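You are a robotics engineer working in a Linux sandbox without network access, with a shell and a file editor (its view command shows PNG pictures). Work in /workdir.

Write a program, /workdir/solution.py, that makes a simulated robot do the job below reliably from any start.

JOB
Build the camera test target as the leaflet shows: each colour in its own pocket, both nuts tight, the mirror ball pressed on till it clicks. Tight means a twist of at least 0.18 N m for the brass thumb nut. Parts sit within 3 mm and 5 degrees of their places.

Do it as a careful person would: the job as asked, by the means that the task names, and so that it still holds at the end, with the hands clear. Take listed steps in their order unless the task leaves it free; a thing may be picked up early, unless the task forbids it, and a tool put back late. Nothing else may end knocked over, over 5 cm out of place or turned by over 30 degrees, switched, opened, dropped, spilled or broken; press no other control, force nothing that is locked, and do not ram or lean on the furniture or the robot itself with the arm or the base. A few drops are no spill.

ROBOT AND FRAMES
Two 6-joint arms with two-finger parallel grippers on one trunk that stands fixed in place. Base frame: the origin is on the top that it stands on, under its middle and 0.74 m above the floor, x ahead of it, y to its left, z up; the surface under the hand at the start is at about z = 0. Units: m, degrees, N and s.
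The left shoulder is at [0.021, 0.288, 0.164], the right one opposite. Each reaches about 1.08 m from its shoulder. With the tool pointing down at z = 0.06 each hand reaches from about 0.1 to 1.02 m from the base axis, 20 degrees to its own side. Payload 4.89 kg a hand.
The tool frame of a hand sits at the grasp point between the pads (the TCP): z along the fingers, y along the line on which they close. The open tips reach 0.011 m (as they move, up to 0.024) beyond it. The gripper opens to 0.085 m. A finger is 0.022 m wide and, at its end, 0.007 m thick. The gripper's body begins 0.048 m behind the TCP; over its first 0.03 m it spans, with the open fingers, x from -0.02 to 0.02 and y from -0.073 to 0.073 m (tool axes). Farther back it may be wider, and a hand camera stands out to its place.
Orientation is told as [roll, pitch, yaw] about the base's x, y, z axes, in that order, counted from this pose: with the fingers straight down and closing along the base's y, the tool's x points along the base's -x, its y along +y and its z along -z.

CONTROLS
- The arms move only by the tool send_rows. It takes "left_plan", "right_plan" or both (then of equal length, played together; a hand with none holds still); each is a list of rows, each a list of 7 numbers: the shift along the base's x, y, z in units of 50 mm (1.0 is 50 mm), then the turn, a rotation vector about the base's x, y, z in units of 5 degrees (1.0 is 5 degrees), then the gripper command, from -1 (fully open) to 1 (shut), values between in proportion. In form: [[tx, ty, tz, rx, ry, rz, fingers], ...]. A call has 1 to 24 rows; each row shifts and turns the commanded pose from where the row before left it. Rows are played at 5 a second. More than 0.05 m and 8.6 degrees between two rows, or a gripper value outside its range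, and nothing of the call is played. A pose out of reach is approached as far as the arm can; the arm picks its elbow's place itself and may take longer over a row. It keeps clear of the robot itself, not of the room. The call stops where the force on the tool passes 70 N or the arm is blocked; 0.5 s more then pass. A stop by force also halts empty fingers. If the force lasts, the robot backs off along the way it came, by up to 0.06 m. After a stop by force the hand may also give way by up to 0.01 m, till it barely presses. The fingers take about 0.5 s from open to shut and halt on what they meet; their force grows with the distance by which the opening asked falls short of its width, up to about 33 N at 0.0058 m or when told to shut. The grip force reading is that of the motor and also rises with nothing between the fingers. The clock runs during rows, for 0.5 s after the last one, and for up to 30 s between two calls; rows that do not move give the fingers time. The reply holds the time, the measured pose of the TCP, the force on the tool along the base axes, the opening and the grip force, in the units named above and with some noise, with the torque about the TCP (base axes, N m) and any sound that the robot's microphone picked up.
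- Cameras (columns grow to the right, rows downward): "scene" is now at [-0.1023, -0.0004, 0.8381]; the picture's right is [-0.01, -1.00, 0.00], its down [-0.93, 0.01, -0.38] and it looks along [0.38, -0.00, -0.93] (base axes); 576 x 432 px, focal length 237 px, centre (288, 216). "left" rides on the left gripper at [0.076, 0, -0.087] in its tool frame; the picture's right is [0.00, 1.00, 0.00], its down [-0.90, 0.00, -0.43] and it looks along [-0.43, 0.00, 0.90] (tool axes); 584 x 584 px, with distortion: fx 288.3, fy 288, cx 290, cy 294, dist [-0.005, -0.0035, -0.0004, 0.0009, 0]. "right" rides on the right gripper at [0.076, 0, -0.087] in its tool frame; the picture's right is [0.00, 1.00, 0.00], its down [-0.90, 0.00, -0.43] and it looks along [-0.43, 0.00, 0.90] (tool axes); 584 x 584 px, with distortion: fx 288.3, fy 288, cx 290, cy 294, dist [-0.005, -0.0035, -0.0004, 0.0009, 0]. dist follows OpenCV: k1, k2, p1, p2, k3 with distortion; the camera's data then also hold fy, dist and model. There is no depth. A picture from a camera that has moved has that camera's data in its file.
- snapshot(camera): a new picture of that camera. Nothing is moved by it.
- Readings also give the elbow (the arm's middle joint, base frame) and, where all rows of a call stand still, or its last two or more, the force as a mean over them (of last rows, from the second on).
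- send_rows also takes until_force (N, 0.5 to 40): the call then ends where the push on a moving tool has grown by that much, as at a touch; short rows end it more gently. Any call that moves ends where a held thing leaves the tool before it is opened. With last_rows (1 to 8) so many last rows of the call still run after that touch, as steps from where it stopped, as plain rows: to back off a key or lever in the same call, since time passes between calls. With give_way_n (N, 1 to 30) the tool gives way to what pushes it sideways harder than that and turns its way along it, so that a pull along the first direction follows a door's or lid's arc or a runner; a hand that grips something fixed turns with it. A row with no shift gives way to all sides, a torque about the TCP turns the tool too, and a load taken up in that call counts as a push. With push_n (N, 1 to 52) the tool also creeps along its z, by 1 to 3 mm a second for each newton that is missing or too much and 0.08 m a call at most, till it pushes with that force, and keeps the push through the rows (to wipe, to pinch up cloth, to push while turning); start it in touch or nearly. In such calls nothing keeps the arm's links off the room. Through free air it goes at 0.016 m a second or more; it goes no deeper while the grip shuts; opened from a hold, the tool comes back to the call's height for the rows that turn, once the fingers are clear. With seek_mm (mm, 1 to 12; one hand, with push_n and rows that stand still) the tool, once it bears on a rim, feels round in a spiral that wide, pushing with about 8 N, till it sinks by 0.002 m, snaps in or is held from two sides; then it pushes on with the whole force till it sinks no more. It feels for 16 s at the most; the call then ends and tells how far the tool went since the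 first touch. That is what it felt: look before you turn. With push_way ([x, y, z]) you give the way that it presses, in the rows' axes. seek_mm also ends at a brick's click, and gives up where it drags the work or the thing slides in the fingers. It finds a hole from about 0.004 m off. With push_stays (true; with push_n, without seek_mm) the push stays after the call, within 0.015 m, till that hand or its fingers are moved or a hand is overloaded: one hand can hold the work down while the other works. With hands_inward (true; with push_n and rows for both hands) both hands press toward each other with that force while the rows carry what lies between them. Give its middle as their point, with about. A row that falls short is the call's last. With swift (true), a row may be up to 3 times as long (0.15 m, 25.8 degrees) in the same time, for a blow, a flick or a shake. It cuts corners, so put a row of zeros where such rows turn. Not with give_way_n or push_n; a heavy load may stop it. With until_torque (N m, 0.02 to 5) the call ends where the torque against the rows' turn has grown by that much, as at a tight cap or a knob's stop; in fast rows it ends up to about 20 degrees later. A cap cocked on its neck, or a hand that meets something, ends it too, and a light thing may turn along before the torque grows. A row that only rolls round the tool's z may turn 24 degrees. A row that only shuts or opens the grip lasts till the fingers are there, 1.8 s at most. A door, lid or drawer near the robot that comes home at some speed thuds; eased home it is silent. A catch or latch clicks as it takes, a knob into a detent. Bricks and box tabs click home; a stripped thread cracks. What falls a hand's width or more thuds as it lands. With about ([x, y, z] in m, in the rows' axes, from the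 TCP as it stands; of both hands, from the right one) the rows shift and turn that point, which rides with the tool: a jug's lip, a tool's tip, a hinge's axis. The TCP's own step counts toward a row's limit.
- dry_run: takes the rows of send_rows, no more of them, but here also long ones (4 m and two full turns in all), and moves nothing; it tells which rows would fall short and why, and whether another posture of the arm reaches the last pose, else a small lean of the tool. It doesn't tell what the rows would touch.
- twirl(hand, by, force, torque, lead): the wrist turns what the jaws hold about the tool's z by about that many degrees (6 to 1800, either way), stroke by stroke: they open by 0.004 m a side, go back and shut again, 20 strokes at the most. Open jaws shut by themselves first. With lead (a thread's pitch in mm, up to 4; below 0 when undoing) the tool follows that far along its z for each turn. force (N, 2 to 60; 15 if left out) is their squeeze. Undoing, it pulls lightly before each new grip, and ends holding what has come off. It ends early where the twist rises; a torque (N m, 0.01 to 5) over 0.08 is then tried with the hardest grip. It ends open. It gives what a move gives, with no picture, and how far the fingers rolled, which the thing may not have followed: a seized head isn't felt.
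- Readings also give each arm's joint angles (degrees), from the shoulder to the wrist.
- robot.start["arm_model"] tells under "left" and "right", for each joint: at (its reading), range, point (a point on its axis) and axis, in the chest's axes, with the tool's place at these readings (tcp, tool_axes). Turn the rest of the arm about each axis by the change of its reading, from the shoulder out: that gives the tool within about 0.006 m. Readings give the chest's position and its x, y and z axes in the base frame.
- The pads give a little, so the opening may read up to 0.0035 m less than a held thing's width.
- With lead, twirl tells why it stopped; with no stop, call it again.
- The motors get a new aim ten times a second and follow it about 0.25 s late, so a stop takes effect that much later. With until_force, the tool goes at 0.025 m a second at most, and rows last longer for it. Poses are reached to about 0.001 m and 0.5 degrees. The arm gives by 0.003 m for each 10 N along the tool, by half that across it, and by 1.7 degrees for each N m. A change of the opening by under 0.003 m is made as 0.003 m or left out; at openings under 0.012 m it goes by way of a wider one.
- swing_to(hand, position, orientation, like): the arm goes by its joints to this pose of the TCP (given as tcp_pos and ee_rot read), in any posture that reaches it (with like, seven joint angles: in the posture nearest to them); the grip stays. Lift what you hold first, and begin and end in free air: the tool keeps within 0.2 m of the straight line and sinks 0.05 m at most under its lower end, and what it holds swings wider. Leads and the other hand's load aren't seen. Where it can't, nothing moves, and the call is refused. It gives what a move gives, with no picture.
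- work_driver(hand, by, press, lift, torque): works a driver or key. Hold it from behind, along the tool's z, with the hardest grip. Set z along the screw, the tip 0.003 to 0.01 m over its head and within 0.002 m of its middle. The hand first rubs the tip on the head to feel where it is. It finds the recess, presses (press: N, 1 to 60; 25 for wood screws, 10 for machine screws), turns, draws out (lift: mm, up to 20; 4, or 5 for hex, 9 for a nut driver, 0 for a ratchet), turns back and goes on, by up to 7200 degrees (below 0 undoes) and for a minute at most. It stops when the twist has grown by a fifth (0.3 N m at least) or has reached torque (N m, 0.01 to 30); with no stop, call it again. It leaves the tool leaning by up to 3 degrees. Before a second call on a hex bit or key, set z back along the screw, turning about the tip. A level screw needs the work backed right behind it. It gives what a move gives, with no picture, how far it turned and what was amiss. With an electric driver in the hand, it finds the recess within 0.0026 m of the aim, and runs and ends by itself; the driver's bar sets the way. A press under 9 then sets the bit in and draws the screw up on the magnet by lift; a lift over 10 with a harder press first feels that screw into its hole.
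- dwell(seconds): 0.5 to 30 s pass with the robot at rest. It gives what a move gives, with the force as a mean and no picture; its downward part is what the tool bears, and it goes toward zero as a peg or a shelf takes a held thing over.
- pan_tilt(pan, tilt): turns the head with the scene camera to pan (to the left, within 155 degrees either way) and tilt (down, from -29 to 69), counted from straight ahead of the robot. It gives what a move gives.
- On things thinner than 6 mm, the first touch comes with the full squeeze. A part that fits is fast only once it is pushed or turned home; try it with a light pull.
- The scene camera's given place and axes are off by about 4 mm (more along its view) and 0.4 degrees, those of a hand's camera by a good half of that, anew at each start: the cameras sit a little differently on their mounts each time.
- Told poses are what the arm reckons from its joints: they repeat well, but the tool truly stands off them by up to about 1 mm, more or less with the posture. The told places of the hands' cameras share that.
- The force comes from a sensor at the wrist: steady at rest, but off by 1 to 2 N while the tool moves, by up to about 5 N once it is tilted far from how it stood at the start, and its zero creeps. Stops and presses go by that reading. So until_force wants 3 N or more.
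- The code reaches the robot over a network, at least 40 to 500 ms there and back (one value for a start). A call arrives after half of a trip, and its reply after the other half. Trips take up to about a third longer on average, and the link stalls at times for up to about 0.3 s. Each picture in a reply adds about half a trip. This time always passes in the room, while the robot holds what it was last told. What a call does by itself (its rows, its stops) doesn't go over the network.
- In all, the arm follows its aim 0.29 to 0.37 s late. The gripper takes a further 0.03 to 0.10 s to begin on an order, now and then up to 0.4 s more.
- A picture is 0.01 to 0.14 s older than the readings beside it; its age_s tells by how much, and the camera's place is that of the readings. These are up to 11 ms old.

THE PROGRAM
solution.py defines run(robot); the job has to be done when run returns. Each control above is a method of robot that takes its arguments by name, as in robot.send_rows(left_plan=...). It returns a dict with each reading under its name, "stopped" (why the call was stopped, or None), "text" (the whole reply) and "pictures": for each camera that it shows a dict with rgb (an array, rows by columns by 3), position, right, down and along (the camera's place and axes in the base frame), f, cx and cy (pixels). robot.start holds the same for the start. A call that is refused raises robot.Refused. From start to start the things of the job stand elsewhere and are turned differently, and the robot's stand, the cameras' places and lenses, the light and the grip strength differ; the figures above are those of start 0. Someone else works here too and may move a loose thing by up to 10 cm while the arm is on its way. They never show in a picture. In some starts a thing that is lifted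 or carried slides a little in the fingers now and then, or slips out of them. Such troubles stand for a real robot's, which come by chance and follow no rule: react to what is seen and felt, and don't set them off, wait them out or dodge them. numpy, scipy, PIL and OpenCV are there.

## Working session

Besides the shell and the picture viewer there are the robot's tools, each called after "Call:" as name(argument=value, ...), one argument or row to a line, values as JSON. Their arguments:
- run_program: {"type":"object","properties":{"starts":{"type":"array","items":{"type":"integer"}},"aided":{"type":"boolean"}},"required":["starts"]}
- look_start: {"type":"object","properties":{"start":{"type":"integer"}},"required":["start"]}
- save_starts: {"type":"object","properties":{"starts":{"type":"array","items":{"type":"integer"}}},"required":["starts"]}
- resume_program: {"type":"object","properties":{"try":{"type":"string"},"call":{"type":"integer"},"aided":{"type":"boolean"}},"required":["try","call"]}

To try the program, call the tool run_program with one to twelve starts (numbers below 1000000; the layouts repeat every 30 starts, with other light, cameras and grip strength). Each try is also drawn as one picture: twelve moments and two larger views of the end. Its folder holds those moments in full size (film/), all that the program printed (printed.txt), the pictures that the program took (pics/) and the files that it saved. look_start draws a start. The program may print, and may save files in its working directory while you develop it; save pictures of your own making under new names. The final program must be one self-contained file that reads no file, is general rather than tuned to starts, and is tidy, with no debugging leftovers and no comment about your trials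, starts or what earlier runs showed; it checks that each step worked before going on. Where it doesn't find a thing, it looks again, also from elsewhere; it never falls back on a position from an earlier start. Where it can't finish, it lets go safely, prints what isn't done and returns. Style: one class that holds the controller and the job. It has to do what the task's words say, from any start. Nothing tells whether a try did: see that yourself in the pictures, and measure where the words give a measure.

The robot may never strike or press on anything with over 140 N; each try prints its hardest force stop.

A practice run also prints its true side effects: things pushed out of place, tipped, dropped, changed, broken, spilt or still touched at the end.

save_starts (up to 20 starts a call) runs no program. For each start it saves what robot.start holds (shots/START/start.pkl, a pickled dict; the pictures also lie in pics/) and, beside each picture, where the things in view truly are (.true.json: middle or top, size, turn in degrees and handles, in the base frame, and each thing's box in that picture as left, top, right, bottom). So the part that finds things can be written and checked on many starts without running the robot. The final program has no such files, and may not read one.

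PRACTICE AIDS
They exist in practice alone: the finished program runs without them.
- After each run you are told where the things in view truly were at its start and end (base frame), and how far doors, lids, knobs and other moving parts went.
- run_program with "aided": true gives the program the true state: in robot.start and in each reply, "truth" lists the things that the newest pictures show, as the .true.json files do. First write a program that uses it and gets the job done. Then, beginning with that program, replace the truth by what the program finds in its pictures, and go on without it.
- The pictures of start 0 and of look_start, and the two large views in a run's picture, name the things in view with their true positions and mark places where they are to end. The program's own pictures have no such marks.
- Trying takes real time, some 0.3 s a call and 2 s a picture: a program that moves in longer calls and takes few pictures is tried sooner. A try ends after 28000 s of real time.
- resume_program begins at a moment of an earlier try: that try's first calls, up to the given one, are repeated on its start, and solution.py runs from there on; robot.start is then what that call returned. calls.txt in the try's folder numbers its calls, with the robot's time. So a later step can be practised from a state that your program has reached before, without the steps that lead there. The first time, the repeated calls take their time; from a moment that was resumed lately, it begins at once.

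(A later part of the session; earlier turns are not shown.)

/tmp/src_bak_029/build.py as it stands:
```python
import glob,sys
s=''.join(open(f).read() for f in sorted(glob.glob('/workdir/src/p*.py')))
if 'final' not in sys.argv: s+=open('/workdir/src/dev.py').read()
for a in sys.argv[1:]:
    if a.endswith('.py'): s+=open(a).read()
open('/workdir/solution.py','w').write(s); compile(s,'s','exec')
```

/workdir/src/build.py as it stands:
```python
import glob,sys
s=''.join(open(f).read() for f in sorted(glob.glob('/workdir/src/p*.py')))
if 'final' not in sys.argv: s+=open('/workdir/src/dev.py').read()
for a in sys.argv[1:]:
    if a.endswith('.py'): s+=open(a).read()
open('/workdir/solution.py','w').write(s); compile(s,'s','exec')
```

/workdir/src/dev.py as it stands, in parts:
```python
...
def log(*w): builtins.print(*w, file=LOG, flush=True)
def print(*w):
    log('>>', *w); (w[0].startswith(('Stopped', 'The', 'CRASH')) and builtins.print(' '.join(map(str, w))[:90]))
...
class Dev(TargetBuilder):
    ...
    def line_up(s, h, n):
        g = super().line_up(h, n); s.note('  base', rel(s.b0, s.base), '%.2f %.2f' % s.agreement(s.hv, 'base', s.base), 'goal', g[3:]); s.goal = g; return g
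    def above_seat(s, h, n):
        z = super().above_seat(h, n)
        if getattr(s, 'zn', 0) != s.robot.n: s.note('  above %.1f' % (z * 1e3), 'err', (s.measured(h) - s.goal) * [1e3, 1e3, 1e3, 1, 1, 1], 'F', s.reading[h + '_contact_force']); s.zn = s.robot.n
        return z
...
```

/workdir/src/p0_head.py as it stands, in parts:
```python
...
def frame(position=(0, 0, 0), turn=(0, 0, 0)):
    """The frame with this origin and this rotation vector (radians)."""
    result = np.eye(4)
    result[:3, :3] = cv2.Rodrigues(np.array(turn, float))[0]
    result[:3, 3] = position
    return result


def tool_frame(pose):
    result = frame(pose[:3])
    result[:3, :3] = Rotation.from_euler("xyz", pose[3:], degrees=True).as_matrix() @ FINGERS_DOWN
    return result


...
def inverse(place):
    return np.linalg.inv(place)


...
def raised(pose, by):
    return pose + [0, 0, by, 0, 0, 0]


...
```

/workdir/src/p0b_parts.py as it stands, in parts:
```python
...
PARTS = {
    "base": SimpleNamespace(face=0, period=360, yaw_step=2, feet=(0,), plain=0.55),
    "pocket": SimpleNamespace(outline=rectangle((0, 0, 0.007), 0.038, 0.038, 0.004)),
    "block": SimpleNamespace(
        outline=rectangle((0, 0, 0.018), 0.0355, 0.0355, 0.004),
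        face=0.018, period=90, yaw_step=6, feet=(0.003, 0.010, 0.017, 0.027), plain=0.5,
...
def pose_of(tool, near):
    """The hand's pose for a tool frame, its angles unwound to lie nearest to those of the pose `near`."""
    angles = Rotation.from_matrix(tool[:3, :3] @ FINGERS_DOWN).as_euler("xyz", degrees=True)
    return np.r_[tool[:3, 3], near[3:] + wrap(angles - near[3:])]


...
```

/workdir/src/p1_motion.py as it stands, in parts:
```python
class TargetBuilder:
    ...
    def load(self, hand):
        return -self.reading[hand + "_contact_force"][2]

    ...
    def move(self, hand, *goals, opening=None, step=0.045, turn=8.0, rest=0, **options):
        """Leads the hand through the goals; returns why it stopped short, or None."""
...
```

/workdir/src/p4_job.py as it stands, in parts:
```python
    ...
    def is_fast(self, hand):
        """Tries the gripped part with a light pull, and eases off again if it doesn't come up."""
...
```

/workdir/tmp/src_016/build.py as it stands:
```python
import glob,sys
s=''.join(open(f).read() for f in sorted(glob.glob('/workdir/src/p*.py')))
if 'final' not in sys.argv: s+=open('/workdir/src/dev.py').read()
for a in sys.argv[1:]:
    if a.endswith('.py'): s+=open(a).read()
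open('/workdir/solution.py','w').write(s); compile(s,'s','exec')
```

```bash
cd /workdir && cat src/dev.py tmp/ed.py tmp/ev.sh tmp/show.sh tmp/off.py tmp/resume.py tmp/x_drop.py tmp/up.py; ls runs | tail -30
```

```text
import pickle, traceback, builtins
np.set_printoptions(precision=2, suppress=True, linewidth=200)
LOG = open('log.txt', 'w')
def log(*w): builtins.print(*w, file=LOG, flush=True)
def print(*w):
    log('>>', *w); (w[0].startswith(('Stopped', 'The', 'CRASH')) and builtins.print(' '.join(map(str, w))[:90]))
class Tap:
    def __init__(s, r): s.r = r; s.start = r.start; s.Refused = r.Refused; s.last = None; s.n = 0
    def __getattr__(s, n):
        def f(**k):
            s.n += 1
            o = getattr(s.r, n)(**k)
            if n == 'snapshot': s.last = o
            t = o['text']
            if 'heard' in t: log('      HEARD', s.n, [l for l in t.split('\n') if 'heard' in l])
            if o.get('stopped') and 'changed by as much' not in o['stopped']: log('      STOP', s.n, o['stopped'][:110])
            if 'seek_mm' in k: log('      SEEK', [l for l in t.split('\n') if 'went' in l])
            return o
        return f
def rel(a, b):
    d = inverse(a) @ b; return np.r_[d[:3, 3] * 1e3, np.degrees(cv2.Rodrigues(d[:3, :3])[0].ravel())]
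def xyz(p): return np.r_[p[:3, 3] * 1e3, heading(p), tilt(p)]
class Dev(TargetBuilder):
    V = []
    EXTRA = False
    def note(s, *w):
        if w[0] == 'spot': w = (*w[:-1], xyz(w[-1]), 'az %.0f' % np.degrees(np.arctan2(w[-1][1, 2], w[-1][0, 2])), s.truth(s.cur, w[1] / 1e3))
        if w[0] in ('closed', 'lifted'):
            if not (s.EXTRA and s.robot.start.get('truth')): return
            s.look(s.working); w = (' ', w[0], xyz(tool_frame(s.measured(s.working)) @ s.held.place), s.truth(s.held.name))
        log(f"   [{s.robot.n} {s.reading['time_s']:.0f}s v{len(s.V)-1}]", *w)
    def look(s, hand):
        v = super().look(hand); o = s.robot.last; p = dict(o['pictures'][hand]); rgb = p.pop('rgb'); n = f'v{len(s.V):02d}'
        cv2.imwrite(n + '.png', rgb[:, :, ::-1])
        s.V.append(dict(name=n, hand=hand, pic=p, truth=o.get('truth'), pose=s.measured(hand), gap=s.gap(hand), call=s.robot.n, corr=s.correction[hand].copy(),
            base=None if s.base is None else s.base.copy(), seated=set(s.seated), mob=s.mask_on_base, places=dict(s.places), white=dict(s.white), held=None if s.held is None else dict(vars(s.held)),
            state={k: pickle.loads(pickle.dumps(x)) for k, x in vars(s).items() if k in ('aim', 'opening', 'mount', 'correction', 'calibrated', 'seated', 'mask_on_base', 'white', 'base', 'places', 'homes', 'rear', 'working', 'held', 'turns', 'unloaded', 'spoilt')}))
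        return v
    def search(s, h, n, y): s.cur = n; return super().search(h, n, y)
    def truth(s, name, near=None):
        k = {'nut': 'nut', 'ball': 'ball', 'mask': 'window'}.get(kind_of(name), name)
        T = [t for t in s.robot.last.get('truth') or [] if k in t['name']]
        if len(T) > 1: T = [min(T, key=lambda t: np.linalg.norm(t['centre'][:2] - (s.aim[s.working] if near is None else near)[:2]))]
        return ' '.join('T(%d %d f%d y%d t%d)' % (round(t['centre'][0] * 1e3), round(t['centre'][1] * 1e3), round(t['foot_top_z'][0] * 1e3), t['yaw'], t['tilt']) for t in T)
    def calibrate(s, h):
        super().calibrate(h); s.note('cal', h, rel(np.eye(4), s.correction[h]), xyz(s.base))
    def note_parts(s, v, a, k):
        super().note_parts(v, a, k); s.note('found', {n.split()[0]: xyz(p).round().astype(int).tolist()[:4] for n, p in s.places.items() if kind_of(n) == k})
    def pick(s, h, n):
        r = super().pick(h, n); s.note('picked', r, n, h, xyz(s.held.source), 'pose', s.held.pose[4:], s.gap(h)); return r
    def follow_held(s, v):
        a = s.held.place; v0 = SimpleNamespace(**vars(v)); v0.free = v.free.copy()
        try: super().follow_held(v)
        finally: s.note('  held', rel(a, s.held.place), 'r%.2f' % s.rating([v0], s.held.kind, v.tool @ s.held.place), xyz(v.tool @ s.held.place), s.truth(s.held.name)); s.hv = v; s.b0 = s.base
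    def line_up(s, h, n):
        g = super().line_up(h, n); s.note('  base', rel(s.b0, s.base), '%.2f %.2f' % s.agreement(s.hv, 'base', s.base), 'goal', g[3:]); s.goal = g; return g
    def above_seat(s, h, n):
        z = super().above_seat(h, n)
        if getattr(s, 'zn', 0) != s.robot.n: s.note('  above %.1f' % (z * 1e3), 'err', (s.measured(h) - s.goal) * [1e3, 1e3, 1e3, 1, 1, 1], 'F', s.reading[h + '_contact_force']); s.zn = s.robot.n
        return z
    def work_nut(s, n, t):
        r = super().work_nut(n, t); s.note('worked', n, t, r, 'turns %.2f' % s.turns[n], 'grip', s.gf); return r
    def regrip_nut(s, h, *a):
        r = super().regrip_nut(h, *a); s.gf = s.reading[h + '_gripper_force']; return r
    gf = 0
    def locate(s, *a, **k):
        s.lastfit = super().locate(*a, **k); s.lastkind = a[1]; return s.lastfit
    def sits(s, n, v):
        r = super().sits(n, v); p = s.lastfit
        s.note('  sits', n, r, rel(s.seat(n), p), 'r%.2f' % s.rating(v, s.lastkind, p), s.truth(n))
        return r
def run(robot):
    j = Dev(Tap(robot))
    try: j.build()
    except Exception: log(traceback.format_exc()); print('CRASH')
    pickle.dump(Dev.V, open('views.pkl', 'wb'))
def sub(p,a,b,n=1):
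    p='/workdir/src/'+p; s=open(p).read(); assert s.count(a)>=1,(p,a); open(p,'w').write(s.replace(a,b) if n==0 else s.replace(a,b,n))
def between(p,a,b,new):
    p='/workdir/src/'+p; s=open(p).read(); i=s.index(a); k=s.index(b,i); open(p,'w').write(s[:i]+new+s[k:])
for d in "$@"; do echo == $d; grep "^>>\|DROP\|spot\|Error\|False" $d/log.txt | sed 's/  */ /g; s/stopped in row [0-9]* ([a-z]* hand): //; s/; the comm.*//; s/the hand stopped on its way//; s/ [0-9]*s v/ v/' | grep -v "(dropped)" | cut -c1-140 | head -${N:-24}; done
d=${2:-$(ls -d /workdir/runs/* | tail -1)}; echo $d; grep -v "cal \|rests\|  base\|lifted" $d/log.txt | sed 's/  */ /g; s/stopped in row [0-9]* ([a-z]* hand): //; s/; the comm.*//' | cut -c1-150 | head -${1:-60}
import pickle,glob,sys,time,re,os
import numpy as np
exec(''.join(open(f).read() for f in sorted(glob.glob('/workdir/src/p*.py'))))
np.set_printoptions(precision=2,suppress=True,linewidth=160)
class Fake:
    def __init__(s,d):
        s.d=d; s.start=pickle.load(open('/workdir/shots/%d/start.pkl'%(int(d.split('start')[-1])%30),'rb'))
    def snapshot(s,camera):
        p=dict(s.v['pic']); p['rgb']=cv2.imread(f"{s.d}/{s.v['name']}.png")[:,:,::-1].copy(); return {'pictures':{camera:p}}
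def job(d):
    j=TargetBuilder(Fake(d)); j.V=pickle.load(open(d+'/views.pkl','rb')); j.T={}
    for v in j.V:
        for t in v.get('truth') or []: j.T[t['name']+(str(round(t['centre'][1],2)) if 'nut' in t['name'] else '')]=t
    return j
def see(j,v):
    j.robot.v=v; j.reading={v['hand']+'_finger_gap':v['gap']}; return j.look(v['hand'])
def tplace(t): return frame(t['centre'][:2]+[t['foot_top_z'][0]],(0,0,np.radians(t['yaw'])))
def diff(p,t,per=360): return np.r_[(p[:3,3]-tplace(t)[:3,3])*1e3,wrap(heading(p)-t['yaw'],per),tilt(p)]
def draw(j,view,items,sc=2,box=None):
    im=(np.clip(view.image/255,0,1)**.7*255).astype(np.uint8); im[view.free==0]=im[view.free==0]*[1,1,.5]+[0,0,80]
    im=cv2.resize(im,None,fx=sc,fy=sc,interpolation=cv2.INTER_CUBIC); P=[]
    for kind,place in items:
        px=j.visible_edges(view,j.camera(view),kind,place)[1]; P.append(px)
        for p in px: cv2.circle(im,(int(round((p[0]+.5)*sc-.5)),int(round((p[1]+.5)*sc-.5))),1,(255,0,255),-1)
    if box:
        c=(np.vstack(P).mean(0)*sc).astype(int) if len(np.vstack(P)) else np.array([292*sc]*2); c=np.clip(c,box,584*sc-box); im=im[c[1]-box:c[1]+box,c[0]-box:c[0]+box]
    return im[::-1,::-1,::-1].copy()
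def sheet(ims,c,f='/workdir/tmp/a.png'):
    ims=list(ims)
    while len(ims)%c: ims.append(0*ims[0])
    cv2.imwrite(f,np.vstack([np.hstack(ims[i:i+c]) for i in range(0,len(ims),c)]))
def at(j,k):
    v=j.V[k]; j.correction[v['hand']]=v['corr']; j.calibrated={'left','right'}; j.base=v['base']; j.seated=set(v['seated']); j.mask_on_base=v['mob']; j.places=dict(v['places']); j.white=v['white']
    j.held=SimpleNamespace(**v['held']) if v['held'] else None
    return see(j,v)
def rel(a, b):
    d = inverse(a) @ b; return np.r_[d[:3, 3] * 1e3, np.degrees(cv2.Rodrigues(d[:3, :3])[0].ravel())]
def at(j,k):
    v=j.V[k]; vars(j).update(pickle.loads(pickle.dumps(v['state']))); return see(j,v)
# resume.py DIR VIEW 'code using j' : builds solution.py that restores the state of that view; prints the call to resume at
import sys,pickle,subprocess,base64,zlib,textwrap
d,k,code=sys.argv[1],int(sys.argv[2]),sys.argv[3]
if code.endswith('.py'): code=open(code).read()
v=pickle.load(open(d+'/views.pkl','rb'))[k]
blob=base64.b64encode(zlib.compress(pickle.dumps(v['state']))).decode()
open('/workdir/tmp/x_resume.py','w').write(f'''
def run(robot):
    import base64, zlib
    j = Dev.__new__(Dev); j.robot = Tap(robot); j.robot.n = {v['call']}
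    j.clicked = False; j.spoilt = []
    vars(j).update(pickle.loads(zlib.decompress(base64.b64decode("{blob}"))))
    j.reading = j.robot.dwell(seconds=0.5)
    try:
{textwrap.indent(code,' '*8)}
    except Exception: log(traceback.format_exc()); print('CRASH')
    pickle.dump(Dev.V, open('views.pkl', 'wb'))
''')
subprocess.run(['python3','/workdir/src/build.py','/workdir/tmp/x_resume.py']); print('call',v['call'])

class Dropper(Dev):
    EXTRA = False
    def carry(s, hand, goal):
        n = s.held.name
        if s.todo.get(n, 0) > 0 and apart(frame(goal[:3]), frame(s.aim[hand][:3])) > .08:
            s.todo[n] -= 1
            real = s.move
            def move(h, *goals, **k):
                s.move = real; del s.move
                poses = s.path(h, list(goals), .045, 8)[:60]
                cut = max(2, int(len(poses) * s.rng.uniform(.15, .9)))
                rows = s.rows(h, poses[:cut + 1]) 
                for r in rows[-2:]: r[6] = 1 - 2 * (PARTS[s.held.kind].width + .012) / OPEN
                for i in range(0, len(rows), 24)[::1]: s.reading = s.robot.send_rows(**{h + '_plan': rows[i:i + 24]})
                s.aim[h] = s.measured(h); s.move(h, raised(s.aim[h], .05), opening=.07); s.move(h, opening=0); s.look(h)
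                s.note('DROP', n, s.aim[h][:3] * 1e3, s.truth(n))
                return 'dropped'
            s.move = move
        return super().carry(hand, goal)
    def screw_nuts(s):
        for n in STUDS: s.install(n)
def run(robot):
    j = Dropper(Tap(robot)); j.rng = np.random.default_rng(int(abs(robot.start['left_tcp_pos'][0]) * 1e4))
    j.todo = {'red block': 1, 'grey block': 1, 'white block': 1, 'mask': 1, 'second nut': 1, 'ball': 1}
    try: j.build()
    except Exception: log(traceback.format_exc()); print('CRASH')
    pickle.dump(Dev.V, open('views.pkl', 'wb'))
import sys,cv2,numpy as np
# up.py out scale rot files...
out=sys.argv[1]; sc=float(sys.argv[2]); rot=int(sys.argv[3]); ims=[]
for f in sys.argv[4:]:
    box=None
    if '@' in f: f,b=f.split('@'); box=list(map(int,b.split(',')))
    im=cv2.imread(f)
    if box: im=im[box[1]:box[3],box[0]:box[2]]
    if rot: im=im[::-1,::-1]
    ims.append(cv2.resize(im,None,fx=sc,fy=sc,interpolation=cv2.INTER_CUBIC))
H=max(i.shape[0] for i in ims); W=max(i.shape[1] for i in ims)
ims=[cv2.copyMakeBorder(i,0,H-i.shape[0],0,W-i.shape[1],0) for i in ims]
n=len(ims); c=n if n<=2 else (2 if n==4 else (3 if n<=9 else 4))
while len(ims)%c: ims.append(np.zeros_like(ims[0]))
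cv2.imwrite(out,np.vstack([np.hstack(ims[i:i+c]) for i in range(0,len(ims),c)]))
017_start5
017_start7
018_start2
018_start3
018_start4
018_start5
018_start6
018_start7
019_start1
020_start3
021_start3
022_start3
023_start3
024_start10
024_start11
024_start8
024_start9
025_start3
026_start1
027_start12
027_start14
028_start14
029_start12
030_start12
030_start17
030_start18
030_start19
030_start20
030_start21
031_start12
```

View /workdir/start0/pics/000_scene.png

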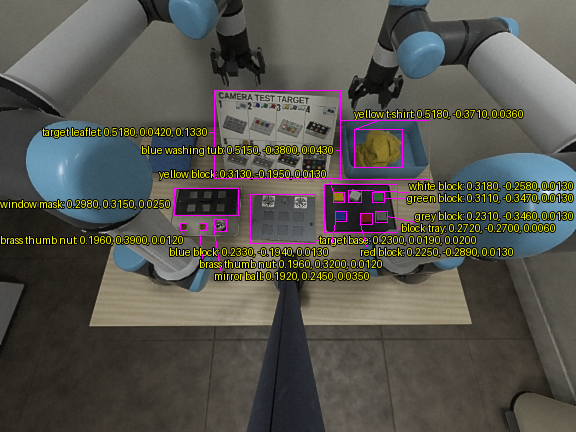

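```bash
cd /workdir && cat runs/031_start12/log.txt | cut -c1-200 | head -40; cat tmp/x_resume.py | cut -c1-200; ls runs/031_start12 runs/030_start12 | head -40; cat shots/0/pics/000_scene.true.json | python3 -c "
import json,sys
d=json.load(sys.stdin)
for t in (d if isinstance(d,list) else d.get('things',d)): print(t)
" | cut -c1-330
```

```text
DRY 5 every row is in reach
route [  0.27   0.46   0.1  -30.    15.    10.  ] 3
DRY 5 every row is in reach
route [  0.27   0.46   0.1  -30.    15.    10.  ] 3
ROWS 21 [0.2636, 0.4154, 0.14] [-1.4, 0.6, 24.3] None 
Traceback (most recent call last):
  File "solution.py", line 1556, in run
    j.look_round(hand, spot, 35, 2, [eye])
    ~~~~~~~~~~~~^^^^^^^^^^^^^^^^^^^^^^^^^^
  File "solution.py", line 753, in look_round
    views.append(self.look_aslant(hand, point, slant, [*eyes, *(view.told[:3, 3] for view in views)], distance))
                 ~~~~~~~~~~~~~~~~^^^^^^^^^^^^^^^^^^^^^^^^^^^^^^^^^^^^^^^^^^^^^^^^^^^^^^^^^^^^^^^^^^^^^^^^^^^^^^
  File "solution.py", line 748, in look_aslant
    return self.look_at(hand, point, sorted(choices, key=cost)[:150], distance)
           ~~~~~~~~~~~~^^^^^^^^^^^^^^^^^^^^^^^^^^^^^^^^^^^^^^^^^^^^^^^^^^^^^^^^
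  File "solution.py", line 723, in look_at
    self.travel(hand, poses[best])
    ~~~~~~~~~~~^^^^^^^^^^^^^^^^^^^
  File "solution.py", line 479, in travel
    raise RuntimeError(f"the hand stopped on its way ({stopped})")
RuntimeError: the hand stopped on its way (out of reach)

>> CRASH

def run(robot):
    import base64, zlib
    j = Dev.__new__(Dev); j.robot = Tap(robot); j.robot.n = 381
    j.clicked = False; j.spoilt = []
    vars(j).update(pickle.loads(zlib.decompress(base64.b64decode("eJzNV3s8lNsadplB6Gz3o6Mtl0JIVJtxXcMoFYqKLhIzDIO5aC7aUugi0gjbt4suCMemslM60UmWXZt0Qy5JpDMO50iTyW12SJ3vI/20z8me36/+OOuP+W7Peud5n/dd631XPO
    j.reading = j.robot.dwell(seconds=0.5)
    try:
        hand = 'left'
        real = j.robot.__getattr__
        class T2(Tap):
            def __getattr__(s, n):
                f = Tap.__getattr__(s, n)
                def g(**k):
                    o = f(**k)
                    if n == 'dry_run': log('DRY', len(k['left_plan']), o['text'][:300])
                    if n == 'send_rows': log('ROWS', len(k['left_plan']), o['left_tcp_pos'], o['left_ee_rot'], o['stopped'], o['text'].split('chest axes')[-1][55:500])
                    return o
                return g
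        j.robot.__class__ = T2
        spot = middle_of('nut', j.places['first nut']) if 'first nut' in j.places else np.array([.198, .391, .014])
        eye = carried(tool_frame(j.aim[hand]), j.mount[hand][:3, 3])
        r0 = j.route
        def route(h, g, l):
            w = r0(h, g, l); log('route', g, None if w is None else len(w)); return w
        j.route = route
        j.look_round(hand, spot, 35, 2, [eye])

    except Exception: log(traceback.format_exc()); print('CRASH')
    pickle.dump(Dev.V, open('views.pkl', 'wb'))
runs/030_start12:
calls.txt
film
film.png
log.txt
pics
printed.txt
solution.py
v00.png
v01.png
v02.png
v03.png
v04.png
v05.png
v06.png
v07.png
v08.png
v09.png
v10.png
v100.png
v11.png
v12.png
v13.png
v14.png
v15.png
v16.png
v17.png
v18.png
v19.png
v20.png
v21.png
v22.png
v23.png
v24.png
v25.png
v26.png
v27.png
v28.png
v29.png
v30.png
{'name': 'target base', 'centre': [0.23, 0.019, 0.02], 'size': [0.236, 0.18, 0.041], 'yaw': -93.0, 'tilt': 0, 'foot_top_z': [0.0, 0.041], 'box': [250, 194, 315, 243]}
{'name': 'red block', 'centre': [0.225, -0.289, 0.013], 'size': [0.036, 0.036, 0.018], 'yaw': 92.0, 'tilt': 0, 'foot_top_z': [0.004, 0.022], 'box': [360, 213, 372, 224]}
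{'name': 'green block', 'centre': [0.311, -0.347, 0.013], 'size': [0.036, 0.036, 0.018], 'yaw': -91.0, 'tilt': 0, 'foot_top_z': [0.004, 0.022], 'box': [372, 192, 384, 202]}
{'name': 'blue block', 'centre': [0.233, -0.194, 0.013], 'size': [0.036, 0.036, 0.018], 'yaw': -91.0, 'tilt': 0, 'foot_top_z': [0.004, 0.022], 'box': [335, 211, 346, 221]}
{'name': 'white block', 'centre': [0.318, -0.258, 0.013], 'size': [0.036, 0.036, 0.018], 'yaw': 151.0, 'tilt': 0, 'foot_top_z': [0.004, 0.022], 'box': [348, 190, 361, 202]}
{'name': 'grey block', 'centre': [0.231, -0.346, 0.013], 'size': [0.036, 0.036, 0.018], 'yaw': -91.0, 'tilt': 0, 'foot_top_z': [0.004, 0.022], 'box': [375, 211, 387, 222]}
{'name': 'yellow block', 'centre': [0.313, -0.195, 0.013], 'size': [0.036, 0.036, 0.018], 'yaw': -91.0, 'tilt': 0, 'foot_top_z': [0.004, 0.022], 'box': [333, 192, 344, 202]}
{'name': 'window mask', 'centre': [0.298, 0.315, 0.025], 'size': [0.232, 0.112, 0.02], 'yaw': -90.0, 'tilt': 0, 'foot_top_z': [0.015, 0.035], 'box': [174, 188, 238, 215]}
{'name': 'brass thumb nut', 'centre': [0.196, 0.39, 0.012], 'size': [0.026, 0.026, 0.016], 'yaw': -90.0, 'tilt': 0, 'foot_top_z': [0.004, 0.02], 'box': [180, 223, 187, 230]}
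{'name': 'brass thumb nut', 'centre': [0.196, 0.32, 0.012], 'size': [0.026, 0.026, 0.016], 'yaw': -90.0, 'tilt': 0, 'foot_top_z': [0.004, 0.02], 'box': [199, 223, 206, 230]}
{'name': 'mirror ball', 'centre': [0.192, 0.245, 0.035], 'size': [0.04, 0.04, 0.062], 'yaw': -90.0, 'tilt': 0, 'foot_top_z': [0.004, 0.066], 'box': [214, 219, 226, 231]}
{'name': 'target leaflet', 'centre': [0.518, 0.042, 0.133], 'size': [0.42, 0.193, 0.265], 'yaw': -95.0, 'tilt': 0, 'foot_top_z': [0.0, 0.265], 'box': [214, 90, 340, 178]}
{'name': 'yellow t-shirt', 'centre': [0.518, -0.371, 0.036], 'corners': [[0.417, -0.32, 0.008], [0.565, -0.488, 0.012], [0.617, -0.406, 0.006], [0.447, -0.271, 0.008]], 'top_z': 0.115, 'own_corners': [[0.439, -0.375, 0.005], [0.511, -0.367, 0.005], [0.567, -0.469, 0.005], [0.463, -0.294, 0.005]], 'lies_open': 0.2, 'neck': [0.602
{'name': 'blue washing tub', 'centre': [0.515, -0.38, 0.043], 'size': [0.3, 0.23, 0.085], 'yaw': -90.0, 'tilt': 0, 'foot_top_z': [0.0, 0.085], 'box': [340, 120, 429, 179]}
{'name': 'block tray', 'centre': [0.272, -0.27, 0.006], 'size': [0.26, 0.2, 0.012], 'yaw': -91.0, 'tilt': 0, 'foot_top_z': [0.0, 0.012], 'box': [324, 184, 397, 232]}
```

```bash
cd /workdir && for s in 17 19 21; do echo == $s; grep -n "picked.*nut" -A14 runs/030_start$s/log.txt | head -22 | sed 's/  */ /g' | cut -c1-170; done
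```

```text
== 17
67: [357 394s v63] picked True first nut left [249.6 276.7 4.1 0. 0.7] pose [24.9 0. ] 0.026
68- [361 398s v64] held [ 1.1 0.4 -0.5 -0. -0.2 -0. ] r0.66 [188. -56. 59. -14.9 0.2] T(187 -56 f59 y-108 t1)
69- [361 398s v64] base [ 0.1 0.3 0. 0. -0. 0. ] 0.92 0.29 goal [ 0. 25.7 -15. ]
70- [364 402s v64] above 0.6 err [ 0.9 -0.6 0.6 0.1 0.1 0.2] F [0.2, 0.2, 0.1]
71- [365 403s v64] pull 0.3
72- STOP 366 stopped in row 4 (left hand): it sank and bears again, or is held from two sides; the commanded pose is now th
73- SEEK ['the left tool went since the first touch: [0.0, 0.0001, -0.0005]']
74- [366 409s v64] above -1.5 err [ 0.8 -0.2 -1.5 0.3 -0. 1.3] F [-0.1, 0.9, 1.3]
75- [367 410s v64] pull 0.4
76- [372 413s v65] held [ 0.3 0.3 -0. -0. 0. 0. ] r0.66 [187.7 -56. 60.1 -14.9 0.3] T(186 -56 f61 y-110 t0)
77- [372 413s v65] base [ 0.1 0.2 0. -0. -0. -0. ] 0.93 0.29 goal [ 0. 25.7 -15. ]
78- [375 417s v65] above -1.4 err [ 0.6 0.1 -1.4 0.1 -0. 0.1] F [-0.1, 0.3, 0.9]
79- [376 418s v65] pull 0.2
80- STOP 377 stopped in row 4 (left hand): it sank and bears again, or is held from two sides; the commanded pose is now th
81- SEEK ['the left tool went since the first touch: [0.0004, 0.0005, -0.0005]']
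--
91: [469 554s v71] picked True second nut left [253.1 346.9 3.7 0. 0.8] pose [ 24.9 -14.8] 0.0252
92- [473 558s v72] held [ 0.2 0.5 -0. 0. -0. 0. ] r0.63 [393.9 -44.4 59.2 -0.1 0.3] T(393 -45 f59 y-77 t1)
93- [473 558s v72] base [-0.4 0.7 0.3 0. 0. -0.1] 0.87 0.89 goal [ 0. 25.7 0. ]
94- [476 562s v72] above -1.0 err [ 0.5 -0.2 -1.3 0.1 0.3 -0.1] F [0.0, 1.4, 1.2]
95- [477 563s v72] pull 0.4
96- STOP 478 stopped in row 4 (left hand): it sank and bears again, or is held from two sides; the commanded pose is now th
== 19
56: [307 317s v54] picked True first nut left [196. 390.4 3.4 1.7 0.4] pose [ 30.1 -14.7] 0.0239
57- [311 320s v55] held [-0.1 -0. 0. -0. -0. 0. ] r0.39 [215.6 128.7 59.3 -14.9 0.1] T(215 129 f60 y-82 t0)
58- [311 320s v55] base [ 0.3 -0.5 -0. 0. -0. 0. ] 0.92 0.18 goal [ 0. 30.5 -15. ]
59- [314 324s v55] above -0.5 err [ 0.1 -0. -0.6 -0. 0.2 0.1] F [-0.2, 0.7, 0.1]
60- [315 325s v55] pull 0.3
61- STOP 316 stopped in row 4 (left hand): it sank and bears again, or is held from two sides; the commanded pose is now th
62- SEEK ['the left tool went since the first touch: [0.0002, -0.0003, 0.0001]']
63- [316 331s v55] above -0.5 err [ 0.2 -0. -0.6 0.5 0.1 1.7] F [0.0, 1.7, -0.2]
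64- [317 332s v55] pull 0.6
65- [322 334s v56] held [ 0.1 0.2 0. -0. -0. 0. ] r0.40 [215.2 128.4 58.6 -15.2 0.2] T(214 128 f59 y-83 t0)
66- [322 334s v56] base [-0.1 -0.2 -0.1 0. -0. 0. ] 0.91 0.18 goal [ 0. 30.5 -15. ]
67- [325 338s v56] above -0.5 err [ 0.2 0.3 -0.4 -0.1 0. -0.2] F [-0.4, 0.1, 0.1]
68- [326 339s v56] pull 1.1
69- STOP 327 stopped in row 4 (left hand): it sank and bears again, or is held from two sides; the commanded pose is now th
70- SEEK ['the left tool went since the first touch: [-0.0001, 0.0008, 0.0001]']
--
96: [432 473s v74] picked True first nut left [195.5 390.3 3. 2.8 0.5] pose [ 29.9 -14.9] 0.0239
97- [436 476s v75] held [ 1. 0.3 0. 0. -0.1 -0.1] r0.46 [214.5 128.1 59.1 -15. 0.1] T(214 128 f60 y-82 t0)
98- [436 476s v75] base [ 0.3 0.9 -0.1 -0. -0. 0. ] 0.92 0.18 goal [ -0. 29.7 -14.9]
99- [439 480s v75] above 0.9 err [ 0.3 0.2 1. 0. -0.1 0. ] F [-0.5, 1.3, -0.5]
100- [440 481s v75] pull 1.2
101- STOP 441 stopped in row 4 (left hand): it sank and bears again, or is held from two sides; the commanded pose is now th
== 21
65: [381 441s v70] picked True first nut left [211.9 270.9 4.3 -0. 0.6] pose [25. 0.1] 0.0258
66- [385 444s v71] held [ 0.3 0.2 0. 0. -0. 0. ] r0.66 [216.2 85.8 58.8 -15. 0.2] T(216 86 f59 y-104 t1)
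67- [385 444s v71] base [-0. 0.3 -0.1 -0. -0. 0. ] 0.92 0.26 goal [ -0. 25.6 -15. ]
68- [388 448s v71] above 0.0 err [-0. 0.4 0.1 0.2 -0.2 0. ] F [0.1, 2.4, -1.7]
69- [389 449s v71] pull 0.2
70- STOP 390 stopped in row 4 (left hand): it sank and bears again, or is held from two sides; the commanded pose is now th
71- SEEK ['the left tool went since the first touch: [0.0005, 0.0015, -0.003]']
72- [390 456s v71] above -0.0 err [ 0.5 0.9 -0.1 0.2 0.7 0.1] F [-1.5, -0.4, 0.9]
73- [391 457s v71] pull 0.0
74- [396 460s v72] held [ 0.1 0. 0. 0. -0. 0. ] r0.66 [216.7 85.6 58.8 -15. 0.2] T(216 86 f59 y-104 t1)
75- [396 460s v72] base [ 0.1 0. -0.1 -0. -0. 0. ] 0.92 0.27 goal [ -0. 25.6 -15. ]
76- [399 464s v72] above 0.7 err [-0.2 0.7 0.8 -0.2 0. -0.1] F [-1.0, 0.5, -0.3]
77- [400 466s v72] pull 0.5
78- STOP 401 stopped in row 4 (left hand): it sank and bears again, or is held from two sides; the commanded pose is now th
79- SEEK ['the left tool went since the first touch: [0.0, 0.0001, -0.0002]']
--
102: [468 560s v82] picked True first nut left [210.5 269.6 4.3 -0. 0.9] pose [25. 0.1] 0.0258
103- [472 563s v83] held [ 0.3 0.2 0. 0. -0. 0. ] r0.67 [215.5 85.2 59.1 -15.2 0. ] T(215 86 f59 y-104 t1)
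104- [472 563s v83] base [-0.1 0.9 -0.1 -0. -0. 0. ] 0.92 0.26 goal [ -0. 25.9 -15. ]
105- [475 567s v83] above 0.8 err [-0.4 0.7 0.9 0.1 0.1 -0.1] F [-0.8, 1.0, -1.2]
106- [476 568s v83] pull -0.1
107- SEEK ['the left tool went since the first touch: [-0.0025, 0.0033, -0.0018]']
```

```bash
cd /workdir && cat > tmp/c1.py <<'EOF'
hand, name = 'left', 'first nut'
part = PARTS['nut']
goal = j.line_up(hand, name)
j.move(hand, raised(goal, part.lead + 0.005), rest=2)
j.move(hand, raised(goal, part.lead + 0.004), rest=1)
j.unloaded = j.load(hand)
j.move(hand, raised(goal, -0.004), until_force=5)
j.above_seat(hand, name)
total = 0
for by in (0, 2, 3, 5, 10, 10, 15):
    axis = frame((tool_frame(j.aim[hand]) @ j.held.place)[:3, 3])
    j.move(hand, pose_of(axis @ frame(turn=(0, 0, np.radians(-by))) @ inverse(axis) @ tool_frame(j.aim[hand]), j.aim[hand]), rest=1)
    total += by
    start = j.aim[hand]
    log('turned', total, 'load', j.load(hand) - j.unloaded, j.reading['left_torque'])
    if j.is_fast(hand): log('FAST'); break
    j.move(hand, raised(start, -0.004), until_force=5)
    j.above_seat(hand, name)
EOF
python3 tmp/resume.py runs/030_start21 71 tmp/c1.py
```

```text
call 385
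```

Call:
resume_program(
  try="030_start21",
  call=385,
  aided=true,
)

```text
start 21: the program ran to its end; ended at 470 s after 23 calls; force stops 0; side effects: tg nut1 is still touched; picture: runs/032_start21/film.png
truly, at the start (base frame, m): target base middle [0.251, -0.014, 0.02], turned -84.0 degrees; red block middle [0.26, -0.284, 0.013], turned -69.0 degrees; green block middle [0.311, -0.376, 0.013], turned -96.0 degrees; blue block middle [0.248, -0.217, 0.013], turned -96.0 degrees; white block middle [0.319, -0.301, 0.013], turned -96.0 degrees; grey block middle [0.232, -0.368, 0.013], turned -96.0 degrees; yellow block middle [0.327, -0.225, 0.013], turned -96.0 degrees; window mask middle [0.314, 0.268, 0.025], turned -89.0 degrees; brass thumb nut middle [0.21, 0.341, 0.012], turned -89.0 degrees; brass thumb nut middle [0.212, 0.271, 0.012], turned -89.0 degrees; mirror ball middle [0.209, 0.196, 0.035], turned -89.0 degrees; yellow t-shirt middle [0.568, -0.421, 0.036], its own corners (two of the hem, then the upper outer ends) [[0.489, -0.425, 0.005], [0.561, -0.417, 0.005], [0.617, -0.519, 0.005], [0.513, -0.344, 0.005]], the middle of its top edge [0.652, -0.444, 0.009], 20% lying open; blue washing tub middle [0.565, -0.43, 0.043], turned -90.0 degrees; target leaflet middle [0.565, 0.023, 0.133], turned -89.0 degrees; folded blue t-shirt middle [0.585, 0.435, 0.031], turned -89.0 degrees; folded red t-shirt middle [0.595, 0.439, 0.01], turned -91.0 degrees
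truly, at the end (base frame, m): target base middle [0.25, -0.014, 0.02], turned -84.0 degrees; red block middle [0.249, 0.041, 0.019], turned -84.0 degrees; green block middle [0.254, -0.014, 0.019], turned -84.0 degrees; blue block middle [0.26, -0.07, 0.019], turned -84.0 degrees; white block middle [0.193, 0.035, 0.019], turned -84.0 degrees; grey block middle [0.199, -0.02, 0.019], turned -84.0 degrees; yellow block middle [0.205, -0.076, 0.019], turned -84.0 degrees; window mask middle [0.227, -0.018, 0.038], turned -84.0 degrees; brass thumb nut middle [0.21, 0.341, 0.012], turned -89.0 degrees; brass thumb nut middle [0.215, 0.087, 0.046], turned -124.0 degrees; mirror ball middle [0.209, 0.196, 0.035], turned -89.0 degrees; mask tray middle [0.276, 0.267, 0.008], turned -89.0 degrees; target leaflet middle [0.565, 0.023, 0.133], turned -89.0 degrees; block tray middle [0.279, -0.297, 0.006], turned -96.0 degrees; yellow t-shirt middle [0.568, -0.421, 0.036], its own corners (two of the hem, then the upper outer ends) [[0.489, -0.425, 0.005], [0.561, -0.417, 0.005], [0.617, -0.519, 0.005], [0.513, -0.344, 0.005]], the middle of its top edge [0.652, -0.444, 0.009], 20% lying open; blue washing tub middle [0.565, -0.43, 0.043], turned -90.0 degrees
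```

```bash
cd /workdir && cat runs/032_start21/log.txt | sed 's/  */ /g' | cut -c1-170
```

```text
 [390 448s v0] held [ 0.26 0.26 0. 0.01 -0.01 0. ] r0.66 [216.2 85.77 58.94 -15.04 0.21] T(216 86 f59 y-104 t1)
 [390 448s v0] base [ 0.08 0.31 -0.05 -0. -0. 0.02] 0.92 0.26 goal [ -0.01 25.58 -15.01]
 [393 452s v0] above 1.3 err [-0.34 0.63 1.41 0.21 -0.28 0.01] F [-0.3, 2.3, -0.5]
turned 0 load -0.30000000000000004 [0.0, -0.03, 0.01]
 [395 454s v0] pull 0.3
 [396 455s v0] above 1.8 err [-0.14 0.13 1.91 0.21 -0.28 0.01] F [-0.3, 3.2, -0.5]
turned 2 load 0.19999999999999996 [-0.01, -0.05, 0.01]
 [398 458s v0] pull 0.4
 [399 459s v0] above 0.5 err [-0.14 -0.07 0.51 0.11 0.02 -1.79] F [-0.8, 1.6, -1.5]
turned 5 load -0.09999999999999998 [0.01, -0.02, -0.01]
 [401 461s v0] pull 0.1
 [402 462s v0] above 0.2 err [-0.74 -0.37 0.21 0.21 0.02 -4.89] F [-0.7, 0.0, -0.6]
turned 10 load -0.09999999999999998 [0.02, -0.03, 0.0]
 [404 465s v0] pull -0.5
 [405 466s v0] above -0.3 err [-0.74 -0.97 -0.29 0.01 0.02 -9.99] F [-0.7, 0.7, -0.1]
turned 20 load -0.8 [-0.07, -0.06, 0.0]
 [407 469s v0] pull 11.5
FAST
```

```bash
cd /workdir && for d in runs/0{16,17,18,19,2,30}*; do [ -f $d/log.txt ] || continue; if grep -q "picked.*ball" $d/log.txt; then echo == $d; grep "picked.*ball" -A40 $d/log.txt | grep "held\|above\|HEARD\|>>" | sed 's/  */ /g' | cut -c1-135 | head -8; fi; done
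```

```text
== runs/016_start0
 [851 1080s v132] held [ 0.3 -0. 0.1 -0. -0.1 -0. ] r0.78 [295.5 16.3 54.9 -15.1 0.1] T(295 16 f54 y-180 t0)
 [854 1085s v132] above 2.0 err [ 0.6 0. 1.6 -0. 0.1 -0.1] F [-2.0, 0.5, 1.3]
 HEARD 855 ['heard: snap']
 [855 1086s v132] above 0.4 err [ 0.9 0.1 -0. -0. -0.4 0. ] F [-0.7, 2.2, -1.9]
>> The camera test target is built.
== runs/016_start1
 [667 1014s v95] held [ 1.2 0.1 -1.9 -0. 1.4 0. ] r0.77 [319.1 -31.2 52.9 -14.9 1.3] T(317 -31 f54 y-97 t0)
 [670 1020s v95] above -0.0 err [ 0.9 -0.3 -0.3 -0. 0.2 0.1] F [0.1, 1.2, 2.4]
 HEARD 671 ['heard: snap']
 [671 1022s v95] above -1.5 err [ 1.7 -0.3 -1.8 0.1 -0.2 0.1] F [3.6, 2.4, 1.4]
>> The camera test target is built.
== runs/017_start1
== runs/017_start3
== runs/017_start5
>> second nut it is out of reach
== runs/017_start7
>> first nut no place to look from T(206 277 f4 y49 t180)
>> second nut it is out of reach
== runs/018_start6
 [681 1010s v99] held [ 1.2 -0.5 -2.9 -0.1 1.3 0. ] r0.81 [371.6 -19.5 52.3 -15.3 1.6] T(371 -19 f54 y-105 t1)
 [684 1015s v99] above 0.1 err [ 0.6 -0.3 -0.2 -0. 0.1 0.3] F [-0.1, -1.0, 2.9]
 HEARD 685 ['heard: snap']
 [685 1017s v99] above -2.0 err [ 2.1 -0.9 -2.3 -0.2 -0.5 0.3] F [4.5, -4.7, 0.8]
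>> The camera test target is built.
== runs/024_start8
>> ball: the hand stopped on its way (dropped)
>> ball: it has to be set upright first
 [665 869s v124] held [ 1.3 -0.6 -0.4 -0.2 0.6 0. ] r0.75 [243.1 -89.2 54.7 -15.1 0.9] T(243 -88 f55 y-97 t1)
 [668 874s v124] above 1.4 err [ 0.2 -0.6 1.1 0.2 -0.1 0.3] F [0.6, -1.3, 1.9]
 HEARD 669 ['heard: snap']
 [669 876s v124] above -0.3 err [ 1.1 -1.1 -0.6 0.3 -0.5 0.3] F [3.5, -1.9, 0.3]
>> The camera test target is built.
== runs/030_start17
 [1000 1214s v124] held [ 0.2 0.3 0.3 -0. 0.1 0. ] r0.32 [285.2 40.6 55.6 -14.7 0.5] T(285 42 f53 y-122 t6)
 [1003 1217s v124] above 9.4 err [ 0.1 0. 9.1 -0.1 -0.2 -0.2] F [1.6, -0.8, 0.3]
 [1008 1220s v125] held [-0. 0.3 0.2 0. 0. 0. ] r0.31 [285.8 40.6 56. -14.7 0.3] T(285 41 f53 y-122 t7)
 [1011 1224s v125] above 9.1 err [ 0.3 -0.4 8.6 0. 0.2 0.3] F [1.0, -0.9, 0.3]
 [1012 1241s v125] above 7.4 err [ 0.2 -3.6 6.9 0.1 -0.1 -0.2] F [2.7, 1.2, 5.7]
 [1017 1244s v126] held [-1.1 -0. 2.1 -0. 1.1 0. ] r0.24 [284. 40.4 55.8 -14.7 1.2] T(284 42 f51 y-122 t11)
 [1020 1248s v126] above 9.8 err [ 0.5 -0.7 9.3 0.1 0. -0.2] F [1.4, -0.3, -0.8]
 STOP 1021 stopped in row 4 (left hand): it sank and bears again, or is held from two sides; the commanded pose is now th
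```

```bash
cd /workdir && cp -r src /tmp/src_bak_032 && python3 - <<'EOF'
import pickle
V=pickle.load(open('runs/030_start17/views.pkl','rb'))
print(len(V))
for k in range(118,min(len(V),150)):
    v=V[k]; b=[t for t in v['truth'] or [] if 'ball' in t['name']]
    print(k,v['hand'],v['call'],v['pose'].round(2).tolist(),v['held'] is not None,[(t['centre'],t['tilt'],t['foot_top_z']) for t in b])
EOF
```

```text
299
118 left 894 [0.34, -0.01, 0.15, 0.0, -0.1, 20.9] False [([0.242, 0.202, 0.035], 0, [0.004, 0.066])]
119 left 912 [0.33, 0.0, 0.15, -0.1, -0.1, 35.0] False [([0.242, 0.202, 0.035], 0, [0.004, 0.066])]
120 left 945 [0.31, -0.08, 0.15, -0.3, 0.0, -70.3] False [([0.242, 0.202, 0.035], 0, [0.004, 0.066])]
121 left 983 [0.3, 0.21, 0.14, -30.0, -30.0, -80.2] False [([0.242, 0.202, 0.035], 0, [0.004, 0.066])]
122 left 987 [0.29, 0.1, 0.09, -45.0, 15.0, -109.8] False [([0.242, 0.202, 0.035], 0, [0.004, 0.066])]
123 left 991 [0.24, 0.2, 0.1, -0.1, -10.1, 15.1] False [([0.242, 0.202, 0.035], 0, [0.004, 0.066])]
124 left 1000 [0.28, 0.04, 0.11, 0.1, -9.4, -14.8] True [([0.285, 0.042, 0.087], 6, [0.053, 0.12])]
125 left 1008 [0.28, 0.04, 0.11, 0.1, -9.7, -14.7] True [([0.285, 0.041, 0.087], 7, [0.053, 0.121])]
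126 left 1017 [0.28, 0.04, 0.1, -0.0, -9.9, -14.7] True [([0.284, 0.042, 0.087], 11, [0.051, 0.123])]
127 left 1028 [0.28, 0.04, 0.1, 0.0, -10.7, -15.1] True [([0.285, 0.043, 0.093], 18, [0.056, 0.131])]
128 left 1045 [0.34, -0.01, 0.15, 0.1, 0.1, 15.1] False [([0.246, 0.179, 0.027], 112, [-0.011, 0.065])]
129 left 1048 [0.32, 0.11, 0.32, 0.0, 0.0, -0.1] False [([0.246, 0.179, 0.027], 112, [-0.011, 0.065])]
130 left 1051 [0.32, 0.29, 0.32, 0.1, 0.0, -0.1] False [([0.246, 0.179, 0.027], 112, [-0.011, 0.065])]
131 left 1055 [0.24, 0.17, 0.16, -0.1, -30.0, 10.1] False [([0.246, 0.179, 0.027], 112, [-0.011, 0.065])]
132 left 1059 [0.34, 0.25, 0.09, -29.9, 30.1, 10.1] False [([0.246, 0.179, 0.027], 112, [-0.011, 0.065])]
133 left 1063 [0.36, 0.13, 0.09, 30.0, 30.1, 10.3] False [([0.246, 0.179, 0.027], 112, [-0.011, 0.065])]
134 left 1068 [0.34, 0.24, 0.1, -44.7, 15.1, -19.8] False [([0.246, 0.179, 0.027], 112, [-0.011, 0.065])]
135 left 1073 [0.2, 0.15, 0.15, 29.9, -30.0, -50.0] False [([0.246, 0.179, 0.027], 112, [-0.011, 0.065])]
136 left 1077 [0.25, 0.16, 0.07, -0.3, 62.0, -85.3] False [([0.246, 0.179, 0.027], 112, [-0.011, 0.065])]
137 left 1093 [0.34, 0.0, 0.15, 0.0, 0.2, 30.2] False [([0.176, 0.144, 0.025], 180, [-0.006, 0.056])]
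138 left 1096 [0.32, 0.12, 0.32, -0.1, -0.1, -0.2] False [([0.176, 0.144, 0.025], 180, [-0.006, 0.056])]
139 left 1099 [0.32, 0.3, 0.32, -0.1, -0.1, -0.2] False [([0.176, 0.144, 0.025], 180, [-0.006, 0.056])]
140 left 1103 [0.16, 0.14, 0.15, 0.0, -30.0, 9.8] False [([0.176, 0.144, 0.025], 180, [-0.006, 0.056])]
141 left 1107 [0.24, 0.11, 0.13, 30.1, -15.3, 40.0] False [([0.176, 0.144, 0.025], 180, [-0.006, 0.056])]
142 left 1111 [0.24, 0.16, 0.13, -30.0, -14.8, -49.9] False [([0.176, 0.144, 0.025], 180, [-0.006, 0.056])]
143 left 1115 [0.17, -0.05, 0.15, 0.1, -29.8, -49.8] False [([0.176, 0.144, 0.025], 180, [-0.006, 0.056])]
144 left 1119 [0.29, -0.1, 0.08, -29.9, 29.9, -50.2] False [([0.176, 0.144, 0.025], 180, [-0.006, 0.056])]
145 left 1143 [0.23, -0.14, 0.11, 29.8, 14.8, -20.0] False [([0.176, 0.144, 0.025], 180, [-0.006, 0.056])]
146 left 1146 [0.29, 0.12, 0.29, -0.1, 0.1, 0.0] False [([0.176, 0.144, 0.025], 180, [-0.006, 0.056])]
147 left 1149 [0.33, 0.3, 0.29, 0.0, 0.1, 0.1] False [([0.176, 0.144, 0.025], 180, [-0.006, 0.056])]
148 left 1158 [0.18, -0.06, 0.16, 0.0, -30.0, -20.2] False [([0.176, 0.144, 0.025], 180, [-0.006, 0.056])]
149 left 1162 [0.26, -0.15, 0.09, 30.0, 29.7, -20.3] False [([0.176, 0.144, 0.025], 180, [-0.006, 0.056])]
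```

```bash
cd /workdir && python3 tmp/up.py tmp/a.png 0.8 1 runs/030_start17/v124.png runs/030_start17/v130.png runs/030_start17/v132.png runs/030_start17/v136.png runs/030_start17/v140.png runs/030_start17/v141.png
```

```text
(no output)
```

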